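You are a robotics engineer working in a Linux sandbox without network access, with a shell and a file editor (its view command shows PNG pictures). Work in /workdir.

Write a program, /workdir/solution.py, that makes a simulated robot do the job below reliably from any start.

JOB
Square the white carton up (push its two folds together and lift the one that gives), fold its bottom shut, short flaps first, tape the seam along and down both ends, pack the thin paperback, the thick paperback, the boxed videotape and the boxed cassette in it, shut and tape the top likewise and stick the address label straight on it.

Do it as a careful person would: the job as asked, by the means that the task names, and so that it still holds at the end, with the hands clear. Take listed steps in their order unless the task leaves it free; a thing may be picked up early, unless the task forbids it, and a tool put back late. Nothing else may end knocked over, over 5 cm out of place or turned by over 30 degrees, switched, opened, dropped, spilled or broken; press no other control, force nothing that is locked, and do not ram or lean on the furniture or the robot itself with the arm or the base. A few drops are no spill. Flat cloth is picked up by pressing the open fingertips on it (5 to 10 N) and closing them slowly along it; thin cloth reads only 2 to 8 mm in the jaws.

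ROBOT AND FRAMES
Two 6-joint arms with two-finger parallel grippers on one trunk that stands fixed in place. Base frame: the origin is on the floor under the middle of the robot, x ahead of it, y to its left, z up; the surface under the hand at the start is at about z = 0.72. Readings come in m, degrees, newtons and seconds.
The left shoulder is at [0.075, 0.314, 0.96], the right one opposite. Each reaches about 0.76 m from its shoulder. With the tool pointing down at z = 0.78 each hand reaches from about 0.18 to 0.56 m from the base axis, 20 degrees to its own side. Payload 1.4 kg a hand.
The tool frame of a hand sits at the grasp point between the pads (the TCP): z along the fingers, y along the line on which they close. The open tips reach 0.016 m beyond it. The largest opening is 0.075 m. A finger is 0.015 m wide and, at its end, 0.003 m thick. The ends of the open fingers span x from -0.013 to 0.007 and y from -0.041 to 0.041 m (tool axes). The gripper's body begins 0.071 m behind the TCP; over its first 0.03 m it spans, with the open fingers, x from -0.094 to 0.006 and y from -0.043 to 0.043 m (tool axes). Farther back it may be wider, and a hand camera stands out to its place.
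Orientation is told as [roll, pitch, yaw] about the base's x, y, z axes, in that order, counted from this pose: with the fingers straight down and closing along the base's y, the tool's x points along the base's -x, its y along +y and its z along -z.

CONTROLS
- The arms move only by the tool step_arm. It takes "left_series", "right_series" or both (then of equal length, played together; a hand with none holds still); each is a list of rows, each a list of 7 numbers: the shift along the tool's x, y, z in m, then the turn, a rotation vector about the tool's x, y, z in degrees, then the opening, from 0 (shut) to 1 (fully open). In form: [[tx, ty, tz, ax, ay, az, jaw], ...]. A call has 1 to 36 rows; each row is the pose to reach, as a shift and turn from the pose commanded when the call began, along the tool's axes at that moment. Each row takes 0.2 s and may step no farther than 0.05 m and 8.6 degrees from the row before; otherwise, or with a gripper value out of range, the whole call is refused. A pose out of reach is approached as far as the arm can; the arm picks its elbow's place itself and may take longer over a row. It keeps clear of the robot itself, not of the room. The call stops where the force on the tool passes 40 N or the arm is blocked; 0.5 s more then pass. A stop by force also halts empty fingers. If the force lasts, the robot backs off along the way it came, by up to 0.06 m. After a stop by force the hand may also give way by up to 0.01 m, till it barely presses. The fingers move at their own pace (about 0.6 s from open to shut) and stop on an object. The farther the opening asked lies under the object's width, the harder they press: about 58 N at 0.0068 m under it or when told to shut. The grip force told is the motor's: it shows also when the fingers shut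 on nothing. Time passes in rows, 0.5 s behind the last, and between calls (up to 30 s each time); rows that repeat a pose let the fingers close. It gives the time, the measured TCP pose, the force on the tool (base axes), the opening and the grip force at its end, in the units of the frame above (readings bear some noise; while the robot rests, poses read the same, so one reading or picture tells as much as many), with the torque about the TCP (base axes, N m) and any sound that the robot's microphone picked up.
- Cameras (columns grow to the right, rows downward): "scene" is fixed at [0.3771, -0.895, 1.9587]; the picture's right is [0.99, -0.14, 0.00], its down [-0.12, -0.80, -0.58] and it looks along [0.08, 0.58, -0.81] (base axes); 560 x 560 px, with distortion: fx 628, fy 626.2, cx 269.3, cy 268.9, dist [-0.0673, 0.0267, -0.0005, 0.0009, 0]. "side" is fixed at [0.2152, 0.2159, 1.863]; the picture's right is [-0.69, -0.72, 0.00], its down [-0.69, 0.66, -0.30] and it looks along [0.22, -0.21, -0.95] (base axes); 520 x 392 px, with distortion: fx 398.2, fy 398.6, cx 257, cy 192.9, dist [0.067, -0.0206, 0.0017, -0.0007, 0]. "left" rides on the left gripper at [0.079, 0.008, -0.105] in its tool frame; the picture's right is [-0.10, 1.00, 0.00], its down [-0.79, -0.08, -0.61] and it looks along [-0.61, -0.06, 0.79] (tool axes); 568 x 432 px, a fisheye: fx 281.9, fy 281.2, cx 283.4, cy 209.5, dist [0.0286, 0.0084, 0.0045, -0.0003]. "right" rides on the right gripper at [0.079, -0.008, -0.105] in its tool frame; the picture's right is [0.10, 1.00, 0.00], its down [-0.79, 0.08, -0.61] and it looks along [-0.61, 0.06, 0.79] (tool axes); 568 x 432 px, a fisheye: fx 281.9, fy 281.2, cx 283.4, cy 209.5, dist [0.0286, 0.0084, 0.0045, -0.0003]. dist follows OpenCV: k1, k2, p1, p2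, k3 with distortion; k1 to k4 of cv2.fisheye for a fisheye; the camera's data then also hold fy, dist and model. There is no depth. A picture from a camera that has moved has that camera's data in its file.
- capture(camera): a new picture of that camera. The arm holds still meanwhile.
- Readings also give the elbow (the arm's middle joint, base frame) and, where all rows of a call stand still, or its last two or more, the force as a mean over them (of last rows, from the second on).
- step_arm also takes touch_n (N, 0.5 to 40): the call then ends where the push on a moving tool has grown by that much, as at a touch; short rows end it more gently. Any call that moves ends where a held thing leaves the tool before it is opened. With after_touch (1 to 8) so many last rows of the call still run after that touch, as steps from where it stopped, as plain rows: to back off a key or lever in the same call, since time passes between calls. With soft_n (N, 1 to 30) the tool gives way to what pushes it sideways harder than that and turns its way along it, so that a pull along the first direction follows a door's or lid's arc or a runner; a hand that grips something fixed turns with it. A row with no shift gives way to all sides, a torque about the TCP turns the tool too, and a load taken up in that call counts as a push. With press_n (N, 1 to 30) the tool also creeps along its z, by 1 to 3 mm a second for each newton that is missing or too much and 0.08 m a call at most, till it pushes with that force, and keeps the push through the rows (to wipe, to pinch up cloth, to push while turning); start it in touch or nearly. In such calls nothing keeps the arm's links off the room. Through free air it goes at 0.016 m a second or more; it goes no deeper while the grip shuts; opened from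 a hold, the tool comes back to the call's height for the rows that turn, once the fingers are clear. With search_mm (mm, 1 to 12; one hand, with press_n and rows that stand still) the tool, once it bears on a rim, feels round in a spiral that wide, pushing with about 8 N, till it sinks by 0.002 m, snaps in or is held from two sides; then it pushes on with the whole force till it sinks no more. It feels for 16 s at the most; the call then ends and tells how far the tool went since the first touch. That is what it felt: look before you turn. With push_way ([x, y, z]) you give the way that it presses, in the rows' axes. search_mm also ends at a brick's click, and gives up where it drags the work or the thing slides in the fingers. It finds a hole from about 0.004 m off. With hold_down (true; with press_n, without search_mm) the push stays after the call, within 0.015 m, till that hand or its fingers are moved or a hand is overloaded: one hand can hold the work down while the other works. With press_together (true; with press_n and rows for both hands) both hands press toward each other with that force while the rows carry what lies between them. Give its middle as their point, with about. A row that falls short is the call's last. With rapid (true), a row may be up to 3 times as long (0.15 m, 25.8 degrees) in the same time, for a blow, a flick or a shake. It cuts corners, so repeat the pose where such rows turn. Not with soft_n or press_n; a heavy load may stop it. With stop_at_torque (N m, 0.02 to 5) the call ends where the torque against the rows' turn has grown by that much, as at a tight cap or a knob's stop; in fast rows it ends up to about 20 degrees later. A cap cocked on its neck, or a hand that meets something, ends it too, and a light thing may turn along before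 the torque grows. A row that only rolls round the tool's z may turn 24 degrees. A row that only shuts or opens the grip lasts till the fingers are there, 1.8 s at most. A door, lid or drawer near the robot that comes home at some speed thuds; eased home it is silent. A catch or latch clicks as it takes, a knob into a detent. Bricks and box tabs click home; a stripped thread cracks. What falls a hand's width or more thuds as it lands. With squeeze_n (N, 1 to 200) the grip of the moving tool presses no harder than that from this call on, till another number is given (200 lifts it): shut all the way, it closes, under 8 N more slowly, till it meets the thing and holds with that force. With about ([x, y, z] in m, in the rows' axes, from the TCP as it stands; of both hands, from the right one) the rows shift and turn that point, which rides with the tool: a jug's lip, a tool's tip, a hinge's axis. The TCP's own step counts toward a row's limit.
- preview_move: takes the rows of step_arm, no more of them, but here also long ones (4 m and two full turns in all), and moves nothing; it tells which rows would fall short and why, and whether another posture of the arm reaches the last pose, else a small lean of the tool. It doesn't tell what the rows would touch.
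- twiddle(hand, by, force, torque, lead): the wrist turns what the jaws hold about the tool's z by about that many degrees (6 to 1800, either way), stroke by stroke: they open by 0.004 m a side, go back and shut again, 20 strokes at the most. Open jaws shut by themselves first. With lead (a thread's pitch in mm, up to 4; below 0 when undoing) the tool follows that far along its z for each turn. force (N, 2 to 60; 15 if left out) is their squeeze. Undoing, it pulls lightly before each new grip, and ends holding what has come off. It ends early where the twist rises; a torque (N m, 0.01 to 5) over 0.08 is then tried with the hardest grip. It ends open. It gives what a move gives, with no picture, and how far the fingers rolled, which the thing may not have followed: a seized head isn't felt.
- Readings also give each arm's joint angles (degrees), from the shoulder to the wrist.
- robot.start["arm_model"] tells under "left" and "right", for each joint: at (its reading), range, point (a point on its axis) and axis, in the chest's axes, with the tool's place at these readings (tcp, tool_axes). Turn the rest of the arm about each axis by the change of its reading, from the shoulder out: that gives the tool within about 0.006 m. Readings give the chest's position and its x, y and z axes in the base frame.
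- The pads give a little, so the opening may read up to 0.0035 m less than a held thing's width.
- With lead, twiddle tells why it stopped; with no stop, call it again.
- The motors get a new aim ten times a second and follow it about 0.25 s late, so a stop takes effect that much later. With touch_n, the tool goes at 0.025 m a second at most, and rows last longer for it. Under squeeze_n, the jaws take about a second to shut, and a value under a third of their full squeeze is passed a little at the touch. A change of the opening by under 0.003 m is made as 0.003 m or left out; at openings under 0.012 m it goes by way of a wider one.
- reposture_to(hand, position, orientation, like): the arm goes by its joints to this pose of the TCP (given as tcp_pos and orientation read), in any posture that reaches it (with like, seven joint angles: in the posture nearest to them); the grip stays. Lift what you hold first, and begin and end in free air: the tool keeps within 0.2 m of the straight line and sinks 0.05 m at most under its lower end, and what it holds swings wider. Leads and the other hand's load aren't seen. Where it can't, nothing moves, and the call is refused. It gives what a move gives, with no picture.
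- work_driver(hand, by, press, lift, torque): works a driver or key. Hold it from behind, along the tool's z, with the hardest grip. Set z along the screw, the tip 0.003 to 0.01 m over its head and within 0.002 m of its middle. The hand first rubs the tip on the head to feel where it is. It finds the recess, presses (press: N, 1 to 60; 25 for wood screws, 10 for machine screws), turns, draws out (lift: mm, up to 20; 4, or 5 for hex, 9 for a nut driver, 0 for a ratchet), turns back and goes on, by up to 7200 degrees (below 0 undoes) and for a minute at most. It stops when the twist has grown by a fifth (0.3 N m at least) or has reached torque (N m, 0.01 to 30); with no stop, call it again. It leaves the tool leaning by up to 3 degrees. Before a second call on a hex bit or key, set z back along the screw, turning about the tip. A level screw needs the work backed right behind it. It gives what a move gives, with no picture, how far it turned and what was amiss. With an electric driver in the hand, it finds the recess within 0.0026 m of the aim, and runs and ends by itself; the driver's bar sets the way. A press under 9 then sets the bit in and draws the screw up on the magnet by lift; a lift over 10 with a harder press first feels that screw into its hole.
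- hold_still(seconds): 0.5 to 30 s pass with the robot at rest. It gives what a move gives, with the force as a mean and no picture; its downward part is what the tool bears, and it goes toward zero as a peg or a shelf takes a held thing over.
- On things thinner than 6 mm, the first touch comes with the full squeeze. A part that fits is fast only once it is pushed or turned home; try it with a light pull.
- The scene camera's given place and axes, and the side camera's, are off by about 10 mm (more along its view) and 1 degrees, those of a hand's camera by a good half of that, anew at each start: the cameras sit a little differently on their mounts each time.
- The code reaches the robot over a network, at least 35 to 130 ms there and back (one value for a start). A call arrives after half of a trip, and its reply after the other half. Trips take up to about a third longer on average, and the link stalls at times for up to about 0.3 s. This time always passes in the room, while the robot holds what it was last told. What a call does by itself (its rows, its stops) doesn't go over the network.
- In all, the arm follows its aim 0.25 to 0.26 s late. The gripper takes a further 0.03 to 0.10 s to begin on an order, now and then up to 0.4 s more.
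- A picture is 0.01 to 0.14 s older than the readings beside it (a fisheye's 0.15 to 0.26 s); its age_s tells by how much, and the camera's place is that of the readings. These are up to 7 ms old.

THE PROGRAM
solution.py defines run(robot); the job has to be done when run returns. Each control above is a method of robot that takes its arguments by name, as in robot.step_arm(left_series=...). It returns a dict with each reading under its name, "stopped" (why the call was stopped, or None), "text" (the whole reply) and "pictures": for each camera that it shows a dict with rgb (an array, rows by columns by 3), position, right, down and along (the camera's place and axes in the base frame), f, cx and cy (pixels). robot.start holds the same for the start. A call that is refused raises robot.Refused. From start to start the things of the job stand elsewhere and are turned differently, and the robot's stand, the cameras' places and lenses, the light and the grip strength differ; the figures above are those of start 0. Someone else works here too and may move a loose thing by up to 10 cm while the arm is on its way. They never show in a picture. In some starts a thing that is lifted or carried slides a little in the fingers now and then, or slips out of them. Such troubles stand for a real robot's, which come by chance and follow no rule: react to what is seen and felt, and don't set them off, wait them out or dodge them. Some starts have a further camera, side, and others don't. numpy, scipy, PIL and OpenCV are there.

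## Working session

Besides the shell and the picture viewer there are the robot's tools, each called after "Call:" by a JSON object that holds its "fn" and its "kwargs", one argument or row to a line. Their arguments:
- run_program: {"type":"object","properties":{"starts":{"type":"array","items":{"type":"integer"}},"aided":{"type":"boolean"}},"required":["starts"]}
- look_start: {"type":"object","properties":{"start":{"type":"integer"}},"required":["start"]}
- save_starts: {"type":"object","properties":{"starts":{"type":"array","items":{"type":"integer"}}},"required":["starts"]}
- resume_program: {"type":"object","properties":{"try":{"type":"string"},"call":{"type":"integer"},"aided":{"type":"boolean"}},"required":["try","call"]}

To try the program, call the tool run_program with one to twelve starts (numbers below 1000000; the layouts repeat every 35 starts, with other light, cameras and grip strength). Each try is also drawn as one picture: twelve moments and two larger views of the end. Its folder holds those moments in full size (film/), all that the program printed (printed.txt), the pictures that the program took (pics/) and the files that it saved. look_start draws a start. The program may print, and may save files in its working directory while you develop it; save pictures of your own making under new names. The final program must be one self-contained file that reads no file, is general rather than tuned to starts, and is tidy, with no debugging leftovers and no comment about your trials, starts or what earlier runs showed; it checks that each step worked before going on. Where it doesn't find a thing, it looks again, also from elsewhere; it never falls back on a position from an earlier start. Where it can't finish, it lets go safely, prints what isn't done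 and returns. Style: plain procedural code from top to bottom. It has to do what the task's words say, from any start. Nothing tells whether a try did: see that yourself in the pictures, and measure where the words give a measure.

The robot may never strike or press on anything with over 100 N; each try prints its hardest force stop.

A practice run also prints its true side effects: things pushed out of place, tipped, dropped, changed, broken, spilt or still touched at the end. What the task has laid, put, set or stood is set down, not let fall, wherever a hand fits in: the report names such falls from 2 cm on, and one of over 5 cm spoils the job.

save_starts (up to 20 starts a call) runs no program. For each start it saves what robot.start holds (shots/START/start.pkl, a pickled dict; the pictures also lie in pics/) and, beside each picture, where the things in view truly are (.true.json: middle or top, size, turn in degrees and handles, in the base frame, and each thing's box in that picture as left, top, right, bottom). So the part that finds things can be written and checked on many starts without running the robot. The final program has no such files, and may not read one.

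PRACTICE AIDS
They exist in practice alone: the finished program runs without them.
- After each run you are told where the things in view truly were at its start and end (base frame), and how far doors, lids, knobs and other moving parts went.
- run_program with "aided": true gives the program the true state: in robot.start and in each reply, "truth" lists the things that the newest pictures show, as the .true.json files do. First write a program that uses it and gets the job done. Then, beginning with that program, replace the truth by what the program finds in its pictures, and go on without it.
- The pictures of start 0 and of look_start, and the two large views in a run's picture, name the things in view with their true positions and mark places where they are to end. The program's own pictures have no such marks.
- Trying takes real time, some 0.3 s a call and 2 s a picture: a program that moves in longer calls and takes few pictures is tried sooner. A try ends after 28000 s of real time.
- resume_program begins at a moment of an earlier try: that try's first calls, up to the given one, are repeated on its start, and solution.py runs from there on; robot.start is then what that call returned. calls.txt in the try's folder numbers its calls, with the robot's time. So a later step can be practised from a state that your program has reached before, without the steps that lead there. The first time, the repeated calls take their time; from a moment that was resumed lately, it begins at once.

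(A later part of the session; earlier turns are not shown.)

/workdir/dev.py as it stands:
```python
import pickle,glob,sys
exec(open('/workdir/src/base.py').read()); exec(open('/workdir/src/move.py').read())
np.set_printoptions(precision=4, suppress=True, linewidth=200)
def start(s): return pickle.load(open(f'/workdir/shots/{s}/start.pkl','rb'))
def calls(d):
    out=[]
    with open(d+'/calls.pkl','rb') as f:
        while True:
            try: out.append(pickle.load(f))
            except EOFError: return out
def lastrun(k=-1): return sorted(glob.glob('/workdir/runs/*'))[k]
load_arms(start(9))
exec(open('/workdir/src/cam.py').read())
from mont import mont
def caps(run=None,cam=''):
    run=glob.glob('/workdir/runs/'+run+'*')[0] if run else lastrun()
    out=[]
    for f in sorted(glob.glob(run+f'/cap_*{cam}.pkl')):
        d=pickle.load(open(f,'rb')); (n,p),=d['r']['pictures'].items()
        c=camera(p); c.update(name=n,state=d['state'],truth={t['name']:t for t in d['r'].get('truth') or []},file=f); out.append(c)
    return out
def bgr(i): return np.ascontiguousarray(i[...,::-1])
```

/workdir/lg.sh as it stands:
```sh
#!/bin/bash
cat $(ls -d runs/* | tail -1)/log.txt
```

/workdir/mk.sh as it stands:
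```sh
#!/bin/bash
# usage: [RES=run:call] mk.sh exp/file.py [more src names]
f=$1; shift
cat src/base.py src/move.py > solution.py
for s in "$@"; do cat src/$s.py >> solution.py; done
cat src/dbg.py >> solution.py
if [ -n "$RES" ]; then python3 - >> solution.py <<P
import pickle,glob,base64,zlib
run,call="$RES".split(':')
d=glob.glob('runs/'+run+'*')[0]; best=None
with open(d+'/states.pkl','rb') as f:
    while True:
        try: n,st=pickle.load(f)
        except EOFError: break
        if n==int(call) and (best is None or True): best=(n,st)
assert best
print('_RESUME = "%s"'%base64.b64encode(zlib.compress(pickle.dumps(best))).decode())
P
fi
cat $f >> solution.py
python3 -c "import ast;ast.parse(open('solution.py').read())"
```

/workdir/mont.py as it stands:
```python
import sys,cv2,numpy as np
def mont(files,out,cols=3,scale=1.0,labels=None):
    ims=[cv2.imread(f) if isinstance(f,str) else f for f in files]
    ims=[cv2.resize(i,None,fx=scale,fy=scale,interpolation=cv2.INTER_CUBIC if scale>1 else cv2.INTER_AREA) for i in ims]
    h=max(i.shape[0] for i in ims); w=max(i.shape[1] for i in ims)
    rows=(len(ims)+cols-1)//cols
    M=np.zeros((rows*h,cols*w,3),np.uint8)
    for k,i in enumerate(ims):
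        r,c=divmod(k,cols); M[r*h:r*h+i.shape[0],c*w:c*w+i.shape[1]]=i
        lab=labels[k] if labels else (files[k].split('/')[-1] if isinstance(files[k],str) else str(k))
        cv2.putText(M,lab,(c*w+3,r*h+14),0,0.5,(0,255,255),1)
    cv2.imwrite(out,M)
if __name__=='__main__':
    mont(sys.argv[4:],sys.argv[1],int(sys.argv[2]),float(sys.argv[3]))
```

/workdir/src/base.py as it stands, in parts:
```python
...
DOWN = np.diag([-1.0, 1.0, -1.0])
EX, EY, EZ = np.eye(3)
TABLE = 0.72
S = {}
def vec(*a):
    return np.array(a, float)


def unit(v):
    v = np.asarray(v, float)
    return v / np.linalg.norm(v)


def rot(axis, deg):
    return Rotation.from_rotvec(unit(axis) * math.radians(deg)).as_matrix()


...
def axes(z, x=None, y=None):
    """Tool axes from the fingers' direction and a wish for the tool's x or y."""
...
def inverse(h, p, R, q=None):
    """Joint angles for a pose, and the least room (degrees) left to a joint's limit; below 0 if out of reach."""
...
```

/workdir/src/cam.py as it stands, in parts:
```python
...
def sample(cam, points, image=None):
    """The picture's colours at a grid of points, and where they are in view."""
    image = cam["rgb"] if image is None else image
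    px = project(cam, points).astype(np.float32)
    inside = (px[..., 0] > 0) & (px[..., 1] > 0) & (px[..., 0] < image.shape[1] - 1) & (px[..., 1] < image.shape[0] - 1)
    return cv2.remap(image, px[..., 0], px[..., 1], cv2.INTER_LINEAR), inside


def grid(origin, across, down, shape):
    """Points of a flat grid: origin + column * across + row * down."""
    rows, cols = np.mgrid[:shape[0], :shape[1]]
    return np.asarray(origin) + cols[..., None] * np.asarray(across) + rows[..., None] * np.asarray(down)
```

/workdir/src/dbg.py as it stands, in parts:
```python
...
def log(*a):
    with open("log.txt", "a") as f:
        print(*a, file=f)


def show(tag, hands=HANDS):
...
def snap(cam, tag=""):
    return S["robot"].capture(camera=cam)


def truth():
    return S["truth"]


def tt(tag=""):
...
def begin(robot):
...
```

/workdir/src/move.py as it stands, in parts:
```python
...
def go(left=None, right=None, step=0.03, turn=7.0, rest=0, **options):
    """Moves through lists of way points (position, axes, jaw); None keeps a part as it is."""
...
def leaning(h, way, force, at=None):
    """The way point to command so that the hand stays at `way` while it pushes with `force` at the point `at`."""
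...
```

View /workdir/v/a.png

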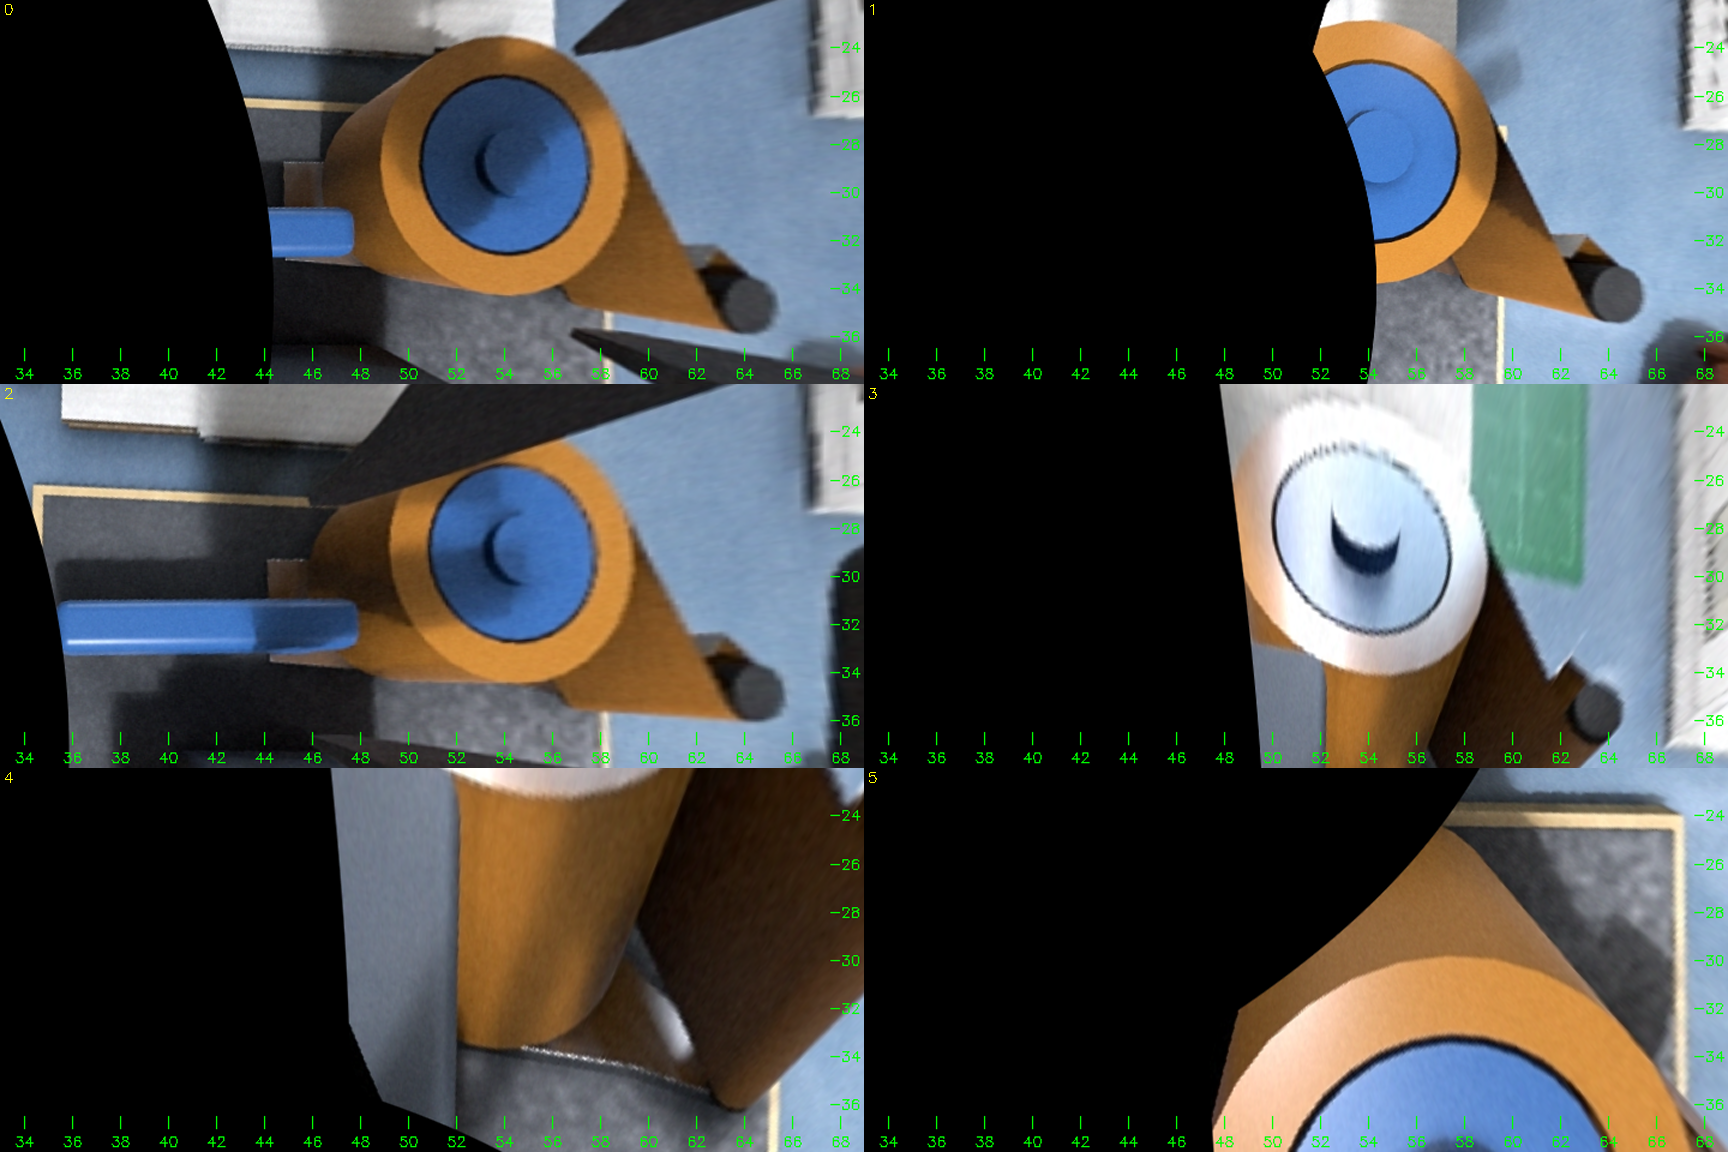

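```bash
cd /workdir; cat > /tmp/r2.py <<'E'
exec(open('/workdir/dev.py').read())
NOSE=vec(-0.204,-0.033,-0.003)
def gunpose(nose,d,beta):
    b=math.radians(beta)
    X=-EZ*math.cos(b)-d*math.sin(b); Y=-d*math.cos(b)+EZ*math.sin(b)
    R=np.column_stack([-X,Y,-np.cross(X,Y)])
    return nose-R@NOSE,R
def best(h,p,R):
    out=(None,-99)
    for q0 in (vec(0,30,80,0,90,0),vec(0,30,80,0,40,-90),vec(0,30,80,0,140,90),vec(0,30,80,0,40,90),vec(0,30,80,0,140,-90)):
        q,room=inverse(h,p,R,q0)
        if room>out[1]: out=(q,room)
    return out
for cen in ([0.45,0.0],[0.45,-0.1],[0.4,0.05]):
  for top in (0.854,):
    for ang in (0,30,60,90,120,150,180,210):
        d=rot(EZ,ang)@EX; c=vec(*cen,top)
        out=[]
        for s,dz,beta in ((-0.125,-0.04,-15),(-0.11,0.012,0),(0,0.012,30),(0.125,-0.05,40),(0.125,-0.05,0)):
            q,room=best('right',*gunpose(c+s*d+dz*EZ,d,beta))
            out.append(f"{np.round(q).astype(int) if q is not None else ''} {room:.0f}")
        print(cen,top,ang,' | '.join(out))
E
python3 /tmp/r2.py
```

```text
[0.45, 0.0] 0.854 0  -99 |  -99 |  -99 |  -99 |  -99
[0.45, 0.0] 0.854 30  -99 |  -99 | [ 53  67  47 -23 203 150] -32 |  -99 |  -99
[0.45, 0.0] 0.854 60  -99 |  -99 | [ 57  47  86 -43 177 149] -31 |  -99 |  -99
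[0.45, 0.0] 0.854 90  -99 |  -99 | [ 57  31 114 -55 147 150] -32 | [ 66  65  69 -44 156 140] -22 |  -99
[0.45, 0.0] 0.854 120  -99 |  -99 | [ 50  19 134 -62 110 150] -32 | [ 70  43 115 -68 129 140] -22 |  -99
[0.45, 0.0] 0.854 150  -99 |  -99 | [ 35  15 139 -64  65 150] -32 | [ 63  29 149 -88  93 140] -22 |  -99
[0.45, 0.0] 0.854 180  -99 |  -99 | [ 22  22 129 -61  22 150] -32 | [ 36  25 163 -98  36 140] -22 |  -99
[0.45, 0.0] 0.854 210  -99 |  -99 |  -99 | [ 11  47 107 116  19 -40] -28 |  -99
[0.45, -0.1] 0.854 0  -99 |  -99 |  -99 |  -99 |  -99
[0.45, -0.1] 0.854 30 [ 61  42 114 115 149  15] -27 |  -99 | [ 46  47  85 -42 196 150] -32 |  -99 |  -99
[0.45, -0.1] 0.854 60  -99 |  -99 | [ 50  32 112 -54 170 150] -32 | [ 53  71  56 -37 173 140] -22 |  -99
[0.45, -0.1] 0.854 90  -99 |  -99 | [ 48  18 135 -63 138 150] -32 | [ 61  49 103 -61 151 140] -22 |  -99
[0.45, -0.1] 0.854 120  -99 |  -99 | [ 36   7 150 -67  96 150] -32 | [ 63  33 140 -82 123 140] -22 |  -99
[0.45, -0.1] 0.854 150  -99 |  -99 | [ 18   7 150 -67  48 150] -32 | [  50   25  168 -103   80  140] -22 |  -99
[0.45, -0.1] 0.854 180  -99 |  -99 | [  6  18 135 -62   6 150] -32 | [  11   25  172 -106   11  140] -22 |  -99
[0.45, -0.1] 0.854 210  -99 |  -99 |  -99 | [ -8  47 107 116  38 -40] -28 |  -99
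[0.4, 0.05] 0.854 0  -99 |  -99 |  -99 |  -99 |  -99
[0.4, 0.05] 0.854 30  -99 |  -99 | [ 60  74  33 -17 210 150] -32 |  -99 |  -99
[0.4, 0.05] 0.854 60  -99 |  -99 | [ 65  51  78 -39 185 150] -32 |  -99 |  -99
[0.4, 0.05] 0.854 90  -99 |  -99 | [ 66  34 108 -52 156 150] -32 | [ 72  72  53 -35 162 140] -22 |  -99
[0.4, 0.05] 0.854 120  -99 |  -99 | [ 61  21 131 -61 121 150] -32 | [ 78  48 105 -63 138 140] -22 |  -99
[0.4, 0.05] 0.854 150  -99 |  -99 | [ 48  14 140 -64  78 150] -32 | [ 75  32 142 -83 105 140] -22 |  -99
[0.4, 0.05] 0.854 180  -99 |  -99 | [ 33  18 134 -62  33 150] -32 | [ 54  25 163 -98  54 140] -22 |  -99
[0.4, 0.05] 0.854 210  -99 |  -99 | [ 26  31 114 -54  -4 150] -32 | [ 24  27 154 -91  -6 140] -22 |  -99
```

```bash
cd /workdir; cat > exp/e2.py <<'E'


def end(p, R, jaw, side):
    """way point with the outer corner of one finger end at p"""
    return (np.asarray(p) - R @ vec(-0.003, side * (jaw * 0.0375 + 0.003), 0.016), R, jaw)


def run(robot):
    robot = begin(robot)
    wall = lambda: truth()["white carton left wall"]["now"]
    for tl, wl, tr, wr in ((32, 0, 30, 0.017), (32, 0, 30, 0.013), (32, 0, 30, 0.021), (32, 0, 30, 0.008), (32, 0.003, 30, 0.017), (26, 0.003, 30, 0.017), (26, 0, 30, 0.017)):
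        t = truth()["white carton"]
        c = vec(*t["centre"]) - 0.0 * EX; c[2] = TABLE
        v = rot(EZ, t["yaw"] + 90) @ EY
        RL, RR = rot(EX, -tl) @ DOWN, rot(EX, tr) @ DOWN
        jl, jr = wl / 0.075, wr / 0.075
        L = c + (0.11 + (wl + 0.006) * math.cos(math.radians(tl))) * v
        Rr = c - (0.26 + (wr + 0.006) * math.cos(math.radians(tr))) * v
        fl = lambda d: end(L + d, RL, jl, 1)
        fr = lambda d: end(Rr + d, RR, jr, -1)
        go(left=[fl(vec(0, 0.012, 0.03)), fl(vec(0, 0.008, -0.003))], right=[fr(vec(0, -0.012, 0.03)), fr(vec(0, -0.008, -0.003))], step=0.015)
        out = []
        for push, lift in ((3, -0.002), (10, 0), (10, 0.012), (15, 0.012), (20, 0.012), (25, 0.012), (30, 0.012)):
            r = go(left=leaning("left", fl(0), -v * push - 2 * EZ), right=leaning("right", fr(EZ * lift), v * push), step=0.008, turn=3)
            out.append((push, wall(), truth()["white carton"]["tilt"]))
            if push == 10 and lift == 0:
                z = [(S[h]["p"] + S[h]["R"] @ vec(-0.003, s * (S[h]["width"] / 2 + 0.003), 0.016))[2] - TABLE for h, s in (("left", 1), ("right", -1))]
            if r["stopped"] or wall() > 3.5:
                break
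        log(tl, wl, tr, wr, np.round(np.array(z) * 1000, 1), S["left"]["force"], S["right"]["force"], S["right"]["width"], out)
        go(left=leaning("left", fl(0), -v * 2 - 2 * EZ), right=leaning("right", fr(0.005 * EZ), v * 2), step=0.008, turn=3)
        go(left=[fl(vec(0, 0.012, 0.002)), fl(vec(0, 0.015, 0.03))], right=[fr(vec(0, -0.012, 0.002)), fr(vec(0, -0.015, 0.03))], step=0.015); tt()
E
RES=012:3 ./mk.sh exp/e2.py
```

```text
(no output)
```

Call:
{"fn": "resume_program", "kwargs": {
  "try": "012_start9",
  "call": 3,
  "aided": true
}}

```text
start 9: the program ran to its end; ended at 100 s after 69 calls; force stops 0; side effects: none; picture: runs/018_start9/film.png
truly, at the start (base frame, m): white carton middle [0.495, 0.045, 0.722], turned -90.0 degrees; thin paperback middle [0.639, 0.417, 0.782], turned -132.0 degrees; white carton inside top [0.437, 0.045, 0.798], turned -90.0 degrees; thick paperback middle [0.601, 0.375, 0.783], turned -132.0 degrees; boxed videotape middle [0.561, 0.331, 0.78], turned -132.0 degrees; boxed cassette middle [0.525, 0.292, 0.763], turned -132.0 degrees; address label middle [0.445, -0.448, 0.803], turned -90.0 degrees; white carton back bottom flap middle [0.393, -0.105, 0.731], turned to 0.0 degrees (shut 90.0, open 0.0); white carton front bottom flap middle [0.393, 0.045, 0.722], turned to 0.0 degrees (shut 90.0, open 0.0); white carton left bottom flap middle [0.397, 0.08, 0.728], turned to 0.0 degrees (shut 90.0, open 0.0); white carton back wall middle [0.494, -0.105, 0.731], turned to 178.0 degrees (shut 90.0, open 0.0); white carton left wall middle [0.495, 0.08, 0.728], turned to 2.0 degrees (shut 90.0, open 0.0); white carton back top flap middle [0.596, -0.105, 0.731], turned to 0.0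 degrees (shut 90.0, open 0.0); white carton front top flap middle [0.596, 0.045, 0.722], turned to 0.0 degrees (shut 90.0, open 0.0); white carton left top flap middle [0.592, 0.08, 0.728], turned to 0.0 degrees (shut 90.0, open 0.0); blue tape gun middle [0.508, -0.306, 0.757], turned 2.0 degrees
truly, at the end (base frame, m): white carton middle [0.417, -0.014, 0.722], turned -88.0 degrees; thin paperback middle [0.639, 0.417, 0.782], turned -132.0 degrees; white carton inside top [0.359, -0.016, 0.798], turned -88.0 degrees; thick paperback middle [0.601, 0.375, 0.783], turned -132.0 degrees; boxed videotape middle [0.561, 0.331, 0.78], turned -132.0 degrees; boxed cassette middle [0.525, 0.292, 0.763], turned -132.0 degrees; address label middle [0.449, -0.476, 0.803], turned -88.0 degrees; white carton right wall middle [0.422, -0.199, 0.724], turned to 2.0 degrees (shut 90.0, open 0.0); white carton back wall middle [0.421, -0.164, 0.731], turned to 178.0 degrees (shut 90.0, open 0.0); white carton right bottom flap middle [0.324, -0.202, 0.724], turned to 0.0 degrees (shut 90.0, open 0.0); white carton left wall middle [0.416, 0.021, 0.728], turned to 2.0 degrees (shut 90.0, open 0.0); blue tape gun middle [0.541, -0.32, 0.757], turned 10.0 degrees; white carton back bottom flap middle [0.319, -0.167, 0.731], turned to 0.0 degrees (shut 90.0, open 0.0); white carton back top flap middle [0.522, -0.161, 0.731], turned to 0.0 degrees (shut 90.0, open 0.0); taping board middle [0.512, -0.407, 0.724], turned -89.0 degrees; white carton left top flap middle [0.513, 0.024, 0.728], turned to 0.0 degrees (shut 90.0, open 0.0)
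truly, parts that move: white carton back bottom flap turns from 90 (shut) to 0 (open) degrees: 0 at the start, 0 to 0 on the way, 0 at the end; white carton front bottom flap turns from 90 (shut) to 0 (open) degrees: 0 at the start, 0 to 0.1 on the way, 0.1 at the end; white carton left bottom flap turns from 90 (shut) to 0 (open) degrees: 0 at the start, 0 to 0 on the way, 0 at the end; white carton back wall turns from 90 (shut) to 0 (open) degrees: 178 at the start, 174.8 to 178 on the way, 178 at the end; white carton left wall turns from 90 (shut) to 0 (open) degrees: 2 at the start, 2 to 5.2 on the way, 2 at the end; white carton back top flap turns from 90 (shut) to 0 (open) degrees: 0 at the start, 0 to 0 on the way, 0 at the end; white carton front top flap turns from 90 (shut) to 0 (open) degrees: 0 at the start, 0 to 0.1 on the way, 0.1 at the end; white carton left top flap turns from 90 (shut) to 0 (open) degrees: 0 at the start, 0 to 0 on the way, 0 at the end
```

```bash
cd /workdir; ./lg.sh
```

```text
32 0 30 0.017 [3.2 6.4] [-3.6  0.2  1.6] [-1.7 -0.9 -0.7] 0.0172 [(3, 2.0, 0), (10, 2.0, 0), (10, 2.0, 2), (15, 2.0, 0), (20, 2.0, 0), (25, 2.0, 0), (30, 2.0, 0)]
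   T  t=24.2: C[0.421, 0.061, 0.722] yaw -88.0 tilt 0; bb=0 bf=0.1 bl=0 tb=0 tf=0 tl=0 wb=178 wl=2
32 0 30 0.013 [ 6.7 10.2] [ 0.7  1.7 -1.6] [-1.1  0.   0.5] 0.0129 [(3, 2.0, 0), (10, 2.0, 1), (10, 2.0, 2), (15, 2.0, 0), (20, 2.0, 0), (25, 2.0, 0), (30, 2.0, 0)]
   T  t=37.1: C[0.421, 0.044, 0.722] yaw -88.0 tilt 0; bb=0 bf=0.1 bl=0 tb=0 tl=0 wb=178 wl=2
32 0 30 0.021 [ 7.7 10.8] [ 3.   0.8 -2.5] [ 1.7 -1.4 -1.8] 0.0211 [(3, 2.0, 0), (10, 2.0, 2), (10, 2.0, 2), (15, 2.0, 0), (20, 2.0, 0), (25, 2.0, 0), (30, 2.0, 0)]
   T  t=49.7: C[0.422, 0.027, 0.722] yaw -88.0 tilt 0; bb=0 bf=0.1 bl=0 tb=0 tl=0 wb=178 wl=2
32 0 30 0.008 [3.6 6.2] [ 2.2 17.1 -1.4] [  4.3 -17.6  -3.2] 0.0092 [(3, 2.0, 0), (10, 2.0, 0), (10, 2.0, 1), (15, 2.0, 1), (20, 2.2, 1), (25, 5.2, 1)]
   T  t=61.0: C[0.42, 0.025, 0.722] yaw -88.0 tilt 0; bb=0 bf=0.1 bl=0 tb=0 tl=0 wb=178 wl=2
32 0.003 30 0.017 [10.  10.9] [-2.8  0.2  0.4] [-1.2  0.  -0.3] 0.0172 [(3, 2.0, 0), (10, 2.0, 0), (10, 2.0, 0), (15, 2.0, 0), (20, 2.0, 0), (25, 2.0, 0), (30, 2.0, 0)]
   T  t=73.9: C[0.419, 0.037, 0.722] yaw -89.0 tilt 0; bf=0.1 bl=0 tf=0.1 tl=0 wb=178 wl=2
26 0.003 30 0.017 [5.2 6.6] [ 0.3  1.7 -0.4] [-0.4  0.  -0.9] 0.0172 [(3, 2.0, 0), (10, 2.0, 1), (10, 2.0, 0), (15, 2.0, 0), (20, 2.0, 0), (25, 2.0, 0), (30, 2.0, 0)]
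   T  t=86.6: C[0.42, 0.022, 0.722] yaw -89.0 tilt 0; bb=0 bf=0.1 bl=0 tb=0 tl=0 wb=178 wl=2
26 0 30 0.017 [4.6 7.7] [-5.8 10.1  1.5] [1.5 0.1 0.2] 0.0172 [(3, 2.0, 0), (10, 2.0, 1), (10, 2.0, 1), (15, 2.0, 1), (20, 2.0, 1), (25, 2.0, 2), (30, 2.5, 3)]
   T  t=99.5: C[0.417, -0.014, 0.722] yaw -88.0 tilt 0; bb=0 bl=0 tb=0 tf=0.1 tl=0 wb=178 wl=2
```

```bash
cd /workdir; cat > exp/e3.py <<'E'


def run(robot):
    robot = begin(robot)
    z = unit([0.45, 0.9, -0.25])
    for h, o, sg in (("right", "left", 1),):
        P = vec(0.39, 0.07, 0.85)
        go(left=(P + [0.035, 0.04, 0.06], rot(EY, -5) @ DOWN, 1), right=(P + [0, -0.1, 0], axes(z, x=-EZ), 0))
        for x, jaw in ((vec(0.25, -0.1, -1), 0), (vec(0.25, -0.1, -1), 0.5), (vec(-1, 0.5, -0.25), 0), (vec(1, -0.5, 0.25), 0)):
            go(right=(P, axes(z, x=x), jaw), rest=3); show("")
            snap("left")
E
./mk.sh exp/e3.py
```

```text
(no output)
```

Call:
{"fn": "run_program", "kwargs": {
  "starts": [9]
}}

```text
start 9: the program ran to its end; ended at 14 s after 9 calls; force stops 0; side effects: none; picture: runs/019_start9/film.png
truly, at the start (base frame, m): white carton middle [0.495, 0.045, 0.722], turned -90.0 degrees; thin paperback middle [0.639, 0.417, 0.782], turned -132.0 degrees; white carton inside top [0.437, 0.045, 0.798], turned -90.0 degrees; thick paperback middle [0.601, 0.375, 0.783], turned -132.0 degrees; boxed videotape middle [0.561, 0.331, 0.78], turned -132.0 degrees; boxed cassette middle [0.525, 0.292, 0.763], turned -132.0 degrees; address label middle [0.445, -0.448, 0.803], turned -90.0 degrees; white carton back bottom flap middle [0.393, -0.105, 0.731], turned to 0.0 degrees (shut 90.0, open 0.0); white carton front bottom flap middle [0.393, 0.045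, 0.722], turned to 0.0 degrees (shut 90.0, open 0.0); white carton left bottom flap middle [0.397, 0.08, 0.728], turned to 0.0 degrees (shut 90.0, open 0.0); white carton back wall middle [0.494, -0.105, 0.731], turned to 178.0 degrees (shut 90.0, open 0.0); white carton left wall middle [0.495, 0.08, 0.728], turned to 2.0 degrees (shut 90.0, open 0.0); white carton back top flap middle [0.596, -0.105, 0.731], turned to 0.0 degrees (shut 90.0, open 0.0); white carton front top flap middle [0.596, 0.045, 0.722], turned to 0.0 degrees (shut 90.0, open 0.0); white carton left top flap middle [0.592, 0.08, 0.728], turned to 0.0 degrees (shut 90.0, open 0.0); blue tape gun middle [0.508, -0.306, 0.757], turned 2.0 degrees
truly, at the end (base frame, m): white carton middle [0.495, 0.045, 0.722], turned -90.0 degrees; thin paperback middle [0.639, 0.417, 0.782], turned -132.0 degrees; white carton inside top [0.437, 0.045, 0.798], turned -90.0 degrees; thick paperback middle [0.601, 0.375, 0.783], turned -132.0 degrees; boxed videotape middle [0.561, 0.331, 0.78], turned -132.0 degrees; boxed cassette middle [0.525, 0.292, 0.763], turned -132.0 degrees; address label middle [0.445, -0.448, 0.803], turned -90.0 degrees; white carton left bottom flap middle [0.397, 0.08, 0.728], turned to 0.0 degrees (shut 90.0, open 0.0); white carton front bottom flap middle [0.393, 0.045, 0.722], turned to 0.0 degrees (shut 90.0, open 0.0); white carton left wall middle [0.495, 0.08, 0.728], turned to 2.0 degrees (shut 90.0, open 0.0); white carton back bottom flap middle [0.393, -0.105, 0.731], turned to 0.0 degrees (shut 90.0, open 0.0); white carton back wall middle [0.494, -0.105, 0.731], turned to 178.0 degrees (shut 90.0, open 0.0); white carton left top flap middle [0.592, 0.08, 0.728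], turned to 0.0 degrees (shut 90.0, open 0.0); white carton front top flap middle [0.596, 0.045, 0.722], turned to 0.0 degrees (shut 90.0, open 0.0); white carton back top flap middle [0.596, -0.105, 0.731], turned to 0.0 degrees (shut 90.0, open 0.0); order rack middle [0.582, 0.355, 0.735], turned -132.0 degrees
truly, parts that move: white carton back bottom flap turns from 90 (shut) to 0 (open) degrees: 0 at the start, 0 to 0 on the way, 0 at the end; white carton front bottom flap turns from 90 (shut) to 0 (open) degrees: 0 at the start, 0 to 0 on the way, 0 at the end; white carton left bottom flap turns from 90 (shut) to 0 (open) degrees: 0 at the start, 0 to 0 on the way, 0 at the end; white carton back wall turns from 90 (shut) to 0 (open) degrees: 178 at the start, 178 to 178 on the way, 178 at the end; white carton left wall turns from 90 (shut) to 0 (open) degrees: 2 at the start, 2 to 2 on the way, 2 at the end; white carton back top flap turns from 90 (shut) to 0 (open) degrees: 0 at the start, 0 to 0 on the way, 0 at the end; white carton front top flap turns from 90 (shut) to 0 (open) degrees: 0 at the start, 0 to 0 on the way, 0 at the end; white carton left top flap turns from 90 (shut) to 0 (open) degrees: 0 at the start, 0 to 0 on the way, 0 at the end
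```

```bash
cd /workdir; ./lg.sh; cat > /tmp/g.py <<'E'
exec(open('/workdir/dev.py').read())
C=caps(None,'left')
ims=[]
for k,c in enumerate(C):
    p,R=c['state']['right']['p'],c['state']['right']['R']
    a=R[:,1] if k<2 else R[:,0]
    s=0.0002
    G=grid(p-0.07*a-0.10*R[:,2],a*s,R[:,2]*s,(650,700))
    im,_=sample(c,G,(255*(c['rgb']/255.)**0.6).astype(np.uint8)); im=bgr(im)
    for i in range(0,700,50): cv2.line(im,(i,0),(i,650),(0,255,0) if i==350 else (0,140,0),1)
    for i in range(0,650,50): cv2.line(im,(0,i),(700,i),(0,255,0) if i==500 else (0,140,0),1)
    ims.append(im)
mont(ims,'v/a.png',2,1)
E
python3 /tmp/g.py
```

```text
[] t=5.8 
   l p=[0.4256 0.1087 0.9123] err=[ 1. -1.  2.] rerr=[-0.  0. -0.] F=[-5.6  2.1 -1.1] w=0.0749 q=[26. 38. 70. 68. 92. 25.]
   r p=[0.3894 0.0711 0.8534] err=[-1.  1.  3.] rerr=[1. 0. 0.] F=[-1.4 -2.2  1.6] w=0.0 q=[ 44.  34. 134. -64.  70. -20.]
[] t=7.5 
   l p=[0.4256 0.1087 0.9123] err=[ 1. -1.  2.] rerr=[-0.  0. -0.] F=[-4.1  1.9 -0.5] w=0.0749 q=[26. 38. 70. 68. 92. 25.]
   r p=[0.3901 0.0704 0.8529] err=[0. 0. 3.] rerr=[1. 0. 0.] F=[-1.6 -2.2  0.7] w=0.038 q=[ 44.  34. 134. -64.  70. -20.]
[] t=11.5 
   l p=[0.4257 0.1087 0.9123] err=[ 1. -1.  2.] rerr=[-0.  0. -0.] F=[-3.8  0.8 -0.4] w=0.0749 q=[26. 38. 70. 68. 92. 25.]
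   r p=[0.3905 0.0688 0.8485] err=[ 1. -1. -1.] rerr=[-1. -0. -0.] F=[-2.9 -0.9  4.1] w=0.0 q=[ 35.  42. 130. -66.  63.  70.]
[] t=13.8 
   l p=[0.4257 0.1087 0.9122] err=[ 1. -1.  2.] rerr=[-0.  0. -0.] F=[-2.7  1.5 -0.7] w=0.0749 q=[26. 38. 69. 68. 92. 25.]
   r p=[0.3909 0.0699 0.8487] err=[ 1. -0. -1.] rerr=[ -58. -115.   33.] F=[ 0.6  0.9 -0.3] w=0.0 q=[ 35.  49. 130. -72.  63. 117.]
```

View /workdir/v/a.png

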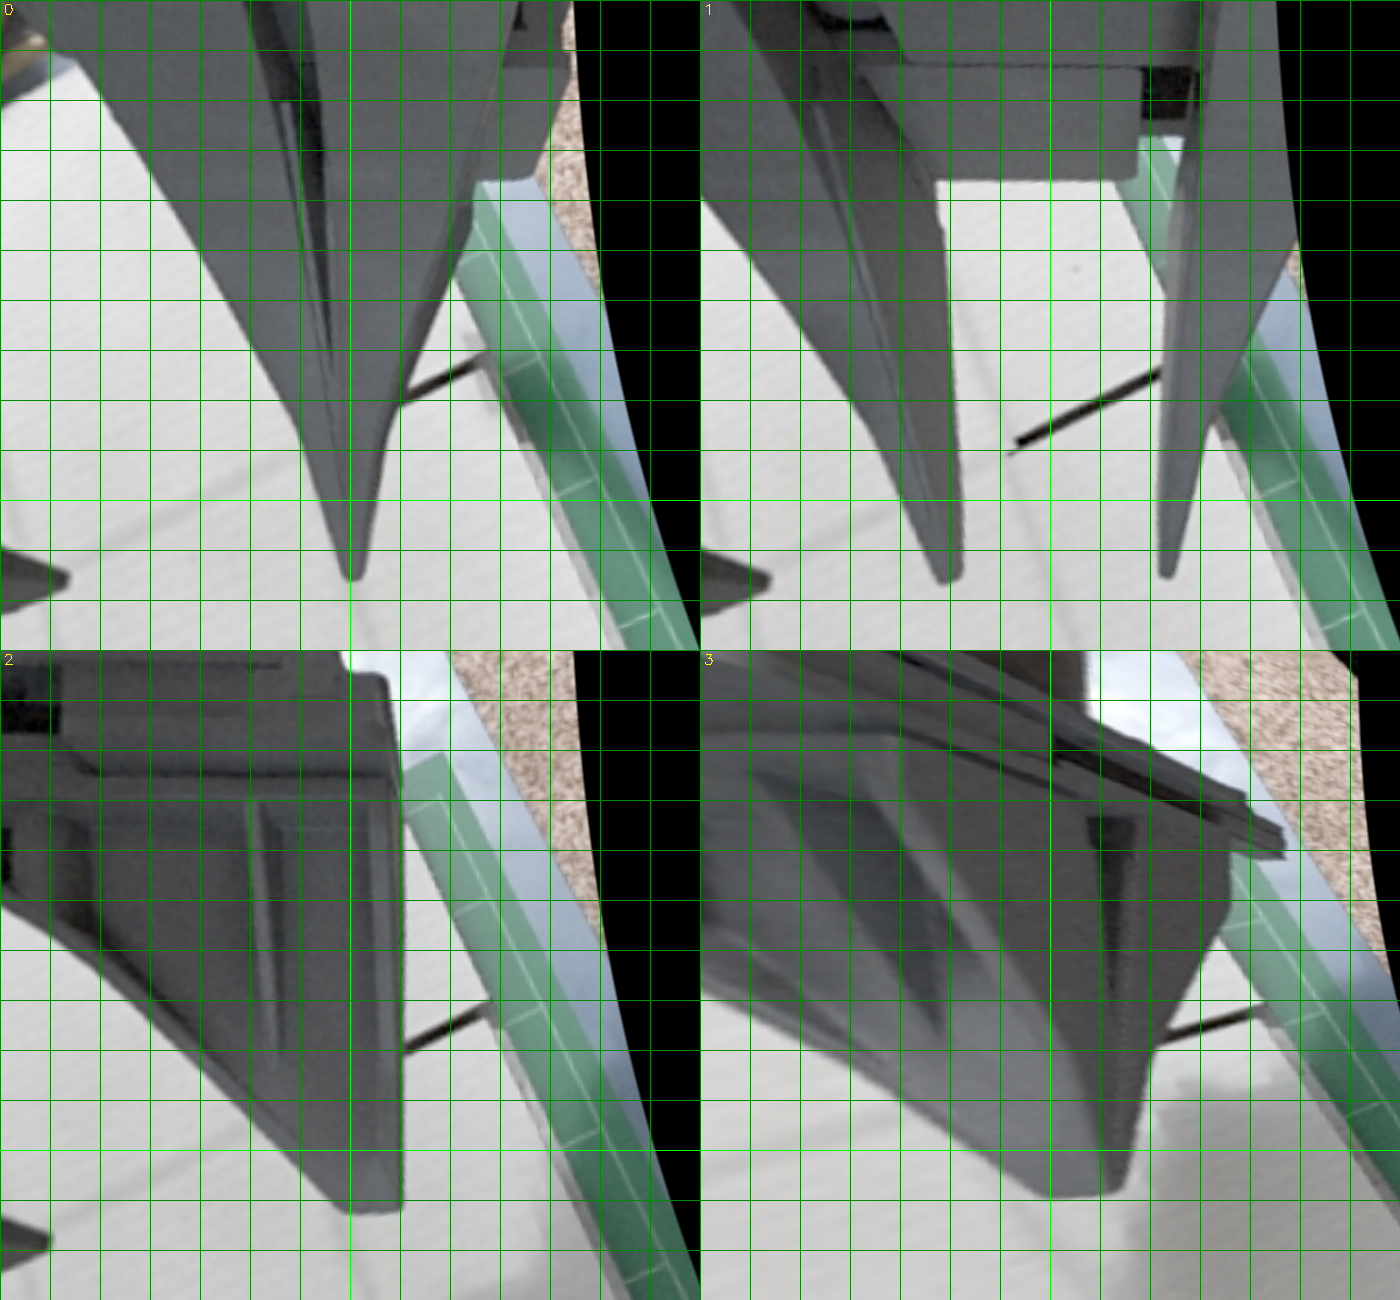

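```bash
cd /workdir; cat > /tmp/r2.py <<'E'
exec(open('/workdir/dev.py').read())
import itertools
# gun frame: origin nose centre; X to nose, Y to roll, Z up when lying
def grip(gamma,flip):
    g=math.radians(gamma)
    z=vec(math.cos(g),0,-math.sin(g)); y=EY*(-1 if flip else 1)
    return vec(-0.195,0.033,-0.005), np.column_stack([np.cross(y,z),y,z])
def gunpose(nose,d,beta,G):
    b=math.radians(beta)
    X=-EZ*math.cos(b)-d*math.sin(b); Y=-d*math.cos(b)+EZ*math.sin(b)
    Rg=np.column_stack([X,Y,np.cross(X,Y)])
    return nose+Rg@G[0],Rg@G[1]
def path(c,d,b1,b2):
    return [(c+s*d+dz*EZ,b) for s,dz,b in ((-0.125,-0.05,b1),(-0.122,0.008,b1),(-0.05,0.012,25),(0.05,0.012,30),(0.122,0.008,b2),(0.125,-0.05,b2),(0.14,-0.06,15))]
def test(c,ang,G,flip,b1=10,b2=42,verbose=False):
    d=rot(EZ,ang)@EX; q=vec(10,30,80,50,30,-90 if flip else 90); worst=99
    for n,b in path(c,d,b1,b2):
        q,room=inverse('right',*gunpose(n,d,b,G),q); worst=min(worst,room)
        if verbose: print(np.round(q),round(room))
        elif worst<-5: break
    return worst
if __name__=='__main__':
  for flip in (0,1):
    for gamma in (55,70):
      G=grip(gamma,flip)
      res=[]
      for x in (0.40,0.44,0.48):
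        for y in (-0.15,-0.1,-0.05,0,0.05):
          for ang in range(150,221,5):
            w=min(test(vec(x,y,top),ang,G,flip) for top in (0.928,0.856))
            res.append((round(w),x,y,ang))
      res.sort(reverse=True); print(flip,gamma,res[:14])
E
time python3 /tmp/r2.py
```

```text
0 55 [(3, 0.4, -0.15, 175), (1, 0.4, -0.1, 180), (-1, 0.44, -0.15, 170), (-5, 0.44, -0.15, 155), (-6, 0.48, -0.05, 165), (-6, 0.48, -0.1, 160), (-6, 0.48, -0.15, 160), (-6, 0.44, -0.05, 165), (-6, 0.4, 0.05, 180), (-6, 0.4, -0.05, 170), (-6, 0.4, -0.1, 170), (-6, 0.4, -0.15, 155), (-6, 0.4, -0.15, 150), (-7, 0.48, 0, 170)]
0 70 [(0, 0.4, -0.1, 185), (-1, 0.44, -0.15, 175), (-3, 0.4, -0.15, 180), (-4, 0.4, -0.15, 175), (-5, 0.48, -0.15, 165), (-5, 0.48, -0.15, 160), (-5, 0.44, -0.15, 170), (-5, 0.4, -0.05, 185), (-5, 0.4, -0.05, 175), (-5, 0.4, -0.15, 160), (-6, 0.48, -0.1, 170), (-6, 0.44, 0, 180), (-6, 0.44, -0.15, 160), (-6, 0.4, 0, 185)]
1 55 [(39, 0.4, 0, 150), (38, 0.4, 0.05, 150), (38, 0.4, -0.05, 150), (35, 0.4, 0, 155), (35, 0.4, -0.1, 150), (34, 0.4, 0.05, 155), (34, 0.4, -0.05, 155), (32, 0.44, -0.05, 150), (31, 0.44, 0, 150), (30, 0.4, 0, 160), (30, 0.4, -0.1, 155), (29, 0.44, -0.1, 150), (29, 0.4, -0.05, 160), (29, 0.4, -0.15, 150)]
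1 70 [(54, 0.44, 0.05, 150), (49, 0.44, 0.05, 155), (48, 0.4, 0.05, 150), (47, 0.48, 0.05, 150), (47, 0.4, 0.05, 155), (45, 0.48, 0, 150), (44, 0.44, 0, 150), (42, 0.44, 0.05, 160), (41, 0.4, 0.05, 160), (41, 0.4, 0, 150), (39, 0.48, 0, 155), (37, 0.44, 0, 155), (36, 0.48, 0.05, 155), (36, 0.4, 0, 155)]
real	0m11.944s
user	0m11.809s
sys	0m0.088s
```

```bash
cd /workdir; cat > exp/e2.py <<'E'


def end(p, R, jaw, side):
    """way point with the outer corner of one finger end at p"""
    return (np.asarray(p) - R @ vec(0.001, side * (jaw * 0.0375 + 0.0023), 0.016), R, jaw)


def run(robot):
    robot = begin(robot)
    wall = lambda: truth()["white carton left wall"]["now"]
    for tl, tr, zr in ((30, 0, 0), (30, 8, 0), (30, 14, 0), (30, 20, 0), (30, 8, 0.005), (30, 14, 0.005), (20, 8, 0), (14, 8, 0), (14, 14, 0), (25, 5, 0), (36, 8, 0)):
        t = truth()["white carton"]
        c = vec(*t["centre"]); c[2] = TABLE
        v = rot(EZ, t["yaw"] + 90) @ EY
        RL, RR = rot(EX, -tl) @ DOWN, rot(EX, tr) @ DOWN
        L = c + 0.114 * v
        Rr = c - 0.265 * v + zr * EZ
        back = v * np.clip(0.075 - c[1], -0.02, 0.02)
        fl = lambda d: end(L + d, RL, 0, 1)
        fr = lambda d: end(Rr + d, RR, 0, -1)
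        go(left=[fl(vec(0, 0.02, 0.03)), fl(vec(0, 0.02, 0.002)), fl(back + vec(0, 0.003, 0.002))], right=[fr(vec(0, -0.02, 0.03)), fr(vec(0, -0.02, 0.002)), fr(back + vec(0, -0.003, 0.002))], step=0.015)
        L, Rr = L + back, Rr + back
        out = []
        for push, lift in ((3, -0.002), (10, 0), (10, 0.012), (15, 0.012), (20, 0.012), (25, 0.012), (30, 0.012), (35, 0.012)):
            r = go(left=leaning("left", fl(0), -v * push - 4 * EZ), right=leaning("right", fr(EZ * lift), v * push), step=0.008, turn=3)
            out.append((push, wall(), truth()["white carton"]["tilt"]))
            if r["stopped"] or wall() > 3.5:
                break
        z = [(S[h]["p"] + S[h]["R"] @ vec(0, s * 0.0023, 0.016))[2] - TABLE for h, s in (("left", 1), ("right", -1))]
        log(tl, tr, zr, np.round(np.array(z) * 1000, 1), S["left"]["force"], S["right"]["force"], out[2:])
        go(left=leaning("left", fl(0), -v * 2 - 2 * EZ), right=leaning("right", fr(0.005 * EZ), v * 2), step=0.008, turn=3)
        go(left=[fl(vec(0, 0.012, 0.002)), fl(vec(0, 0.015, 0.03))], right=[fr(vec(0, -0.012, 0.002)), fr(vec(0, -0.015, 0.03))], step=0.015)
E
RES=012:3 ./mk.sh exp/e2.py
```

```text
(no output)
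```

Call:
{"fn": "resume_program", "kwargs": {
  "try": "012_start9",
  "call": 3,
  "aided": true
}}

```text
start 9: the program ran to its end; ended at 132 s after 94 calls; force stops 7, the hardest at 48 N; side effects: none; picture: runs/020_start9/film.png
truly, at the start (base frame, m): white carton middle [0.495, 0.045, 0.722], turned -90.0 degrees; thin paperback middle [0.639, 0.417, 0.782], turned -132.0 degrees; white carton inside top [0.437, 0.045, 0.798], turned -90.0 degrees; thick paperback middle [0.601, 0.375, 0.783], turned -132.0 degrees; boxed videotape middle [0.561, 0.331, 0.78], turned -132.0 degrees; boxed cassette middle [0.525, 0.292, 0.763], turned -132.0 degrees; address label middle [0.445, -0.448, 0.803], turned -90.0 degrees; white carton back bottom flap middle [0.393, -0.105, 0.731], turned to 0.0 degrees (shut 90.0, open 0.0); white carton front bottom flap middle [0.393, 0.045, 0.722], turned to 0.0 degrees (shut 90.0, open 0.0); white carton left bottom flap middle [0.397, 0.08, 0.728], turned to 0.0 degrees (shut 90.0, open 0.0); white carton back wall middle [0.494, -0.105, 0.731], turned to 178.0 degrees (shut 90.0, open 0.0); white carton left wall middle [0.495, 0.08, 0.728], turned to 2.0 degrees (shut 90.0, open 0.0); white carton back top flap middle [0.596, -0.105, 0.731], turned to 0.0 degrees (shut 90.0, open 0.0); white carton front top flap middle [0.596, 0.045, 0.722], turned to 0.0 degrees (shut 90.0, open 0.0); white carton left top flap middle [0.592, 0.08, 0.728], turned to 0.0 degrees (shut 90.0, open 0.0); blue tape gun middle [0.508, -0.306, 0.757], turned 2.0 degrees
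truly, at the end (base frame, m): white carton middle [0.406, 0.077, 0.722], turned -93.0 degrees; thin paperback middle [0.639, 0.415, 0.782], turned -150.0 degrees; white carton inside top [0.349, 0.08, 0.798], turned -93.0 degrees; thick paperback middle [0.602, 0.373, 0.783], turned -150.0 degrees; boxed videotape middle [0.563, 0.328, 0.78], turned -150.0 degrees; boxed cassette middle [0.568, 0.254, 0.763], turned -159.0 degrees; address label middle [0.445, -0.448, 0.803], turned -90.0 degrees; white carton right wall middle [0.395, -0.108, 0.724], turned to 2.0 degrees (shut 90.0, open 0.0); white carton left wall middle [0.408, 0.112, 0.728], turned to 2.0 degrees (shut 90.0, open 0.0); white carton back wall middle [0.397, -0.073, 0.731], turned to 178.0 degrees (shut 90.0, open 0.0); white carton left bottom flap middle [0.311, 0.117, 0.728], turned to 0.0 degrees (shut 90.0, open 0.0); white carton right bottom flap middle [0.298, -0.102, 0.724], turned to -0.1 degrees (shut 90.0, open 0.0); white carton left top flap middle [0.505, 0.106, 0.728], turned to -0.0 degrees (shut 90.0, open 0.0); white carton back top flap middle [0.498, -0.079, 0.731], turned to 0.3 degrees (shut 90.0, open 0.0); white carton back bottom flap middle [0.296, -0.067, 0.731], turned to 0.3 degrees (shut 90.0, open 0.0); white carton front bottom flap middle [0.305, 0.083, 0.722], turned to 0.1 degrees (shut 90.0, open 0.0)
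truly, parts that move: white carton back bottom flap turns from 90 (shut) to 0 (open) degrees: 0 at the start, 0 to 0.3 on the way, 0.3 at the end; white carton front bottom flap turns from 90 (shut) to 0 (open) degrees: 0 at the start, 0 to 0.2 on the way, 0.1 at the end; white carton left bottom flap turns from 90 (shut) to 0 (open) degrees: 0 at the start, 0 to 0 on the way, 0 at the end; white carton back wall turns from 90 (shut) to 0 (open) degrees: 178 at the start, 174.3 to 178 on the way, 178 at the end; white carton left wall turns from 90 (shut) to 0 (open) degrees: 2 at the start, 2 to 5.7 on the way, 2 at the end; white carton back top flap turns from 90 (shut) to 0 (open) degrees: 0 at the start, 0 to 0.3 on the way, 0.3 at the end; white carton front top flap turns from 90 (shut) to 0 (open) degrees: 0 at the start, 0 to 0.3 on the way, 0.2 at the end; white carton left top flap turns from 90 (shut) to 0 (open) degrees: 0 at the start, -0.1 to 0 on the way, -0 at the end
```

```bash
cd /workdir; ./lg.sh
```

```text
   !! call 12 step_arm stopped in row 2 (right hand): the arm was blocked; the commanded pose is now the measured one
30 0 0 [-0.4 12.1] [0.4 6.6 3. ] [ 0.1 -3.8 -1.6] [(10, 2.0, 1), (15, 2.0, 1), (20, 2.0, 1), (25, 2.0, 1), (30, 2.0, 1), (35, 2.0, 2)]
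   !! call 23 step_arm stopped in row 2 (right hand): the arm was blocked (hand on something outside); the commanded pose is now the measured one
30 8 0 [ 5.4 12. ] [0.4 7.9 4.7] [ 1.5 -4.1 -1.3] [(10, 2.0, 1), (15, 2.0, 1), (20, 2.0, 1), (25, 2.0, 1), (30, 2.0, 2), (35, 2.0, 2)]
   !! call 34 step_arm stopped in row 2 (right hand): the arm was blocked; the commanded pose is now the measured one
30 14 0 [ 4.3 10.3] [0.6 8.4 4.2] [ 0.5 -5.3 -0.8] [(10, 2.0, 1), (15, 2.0, 1), (20, 2.0, 1), (25, 2.0, 1), (30, 2.0, 1), (35, 2.0, 1)]
30 20 0 [46.6 59.7] [-1.2  0.5  0.3] [ 4.   0.1 -1.5] [(10, 2.0, 1), (15, 2.0, 2), (20, 2.0, 2), (25, 2.0, 0), (30, 2.0, 0), (35, 2.0, 0)]
   !! call 49 step_arm stopped in row 2 (left hand): the force on the tool passed its limit at 46 N (the readings are from after the stop); the commanded pose is now the mea
30 8 0.005 [26.8 10.3] [-3.7  3.6 16.6] [ 4.6  2.  -2.9] []
   !! call 50 step_arm stopped in row 4 (left hand): the force on the tool passed its limit at 48 N (the readings are from after the stop); the commanded pose is now the mea
   !! call 52 step_arm stopped in row 7 (left hand): the force on the tool passed its limit at 45 N (the readings are from after the stop); the commanded pose is now the mea
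   !! call 53 step_arm stopped in row 4 (left hand): the force on the tool passed its limit at 43 N (the readings are from after the stop); the commanded pose is now the mea
30 14 0.005 [26.1  6.1] [-0.4  3.  11.1] [ 2.3  0.6 -1.3] []
   !! call 54 step_arm stopped in row 4 (left hand): the force on the tool passed its limit at 41 N (the readings are from after the stop); the commanded pose is now the mea
   !! call 58 step_arm stopped in row 3 (left hand): the force on the tool passed its limit at 40 N (the readings are from after the stop); the commanded pose is now the mea
20 8 0 [15.6  2.9] [-2.7  2.9 15.4] [-0.5  0.1  0.4] []
   !! call 59 step_arm stopped in row 3 (left hand): the force on the tool passed its limit at 41 N (the readings are from after the stop); the commanded pose is now the mea
   !! call 68 step_arm stopped in row 2 (left hand): the arm was blocked (hand on something outside); the commanded pose is now the measured one
14 8 0 [-0.  14.1] [-0.6  3.8  4.8] [-1.5 -2.4 -0.5] [(10, 2.0, 2), (15, 2.0, 2), (20, 2.0, 2), (25, 2.0, 2), (30, 2.0, 2)]
   !! call 78 step_arm stopped in row 2 (left hand): the arm was blocked (hand on something outside); the commanded pose is now the measured one
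14 14 0 [ 1.5 14.4] [0.1 3.5 2. ] [ 1.  -3.6 -2. ] [(10, 2.0, 1), (15, 2.0, 2), (20, 2.0, 2), (25, 2.1, 2), (30, 2.1, 2)]
25 5 0 [ 1.5 13.6] [ 3.1 29.5 10.5] [  0.1 -26.   -1.8] [(10, 2.0, 1), (15, 2.0, 1), (20, 2.0, 1), (25, 5.7, 0)]
36 8 0 [ 1.4 11.7] [ 0.8 25.   7.2] [  1.9 -19.6  -2.3] [(10, 2.0, 1), (15, 2.3, 1), (20, 5.4, 0)]
```

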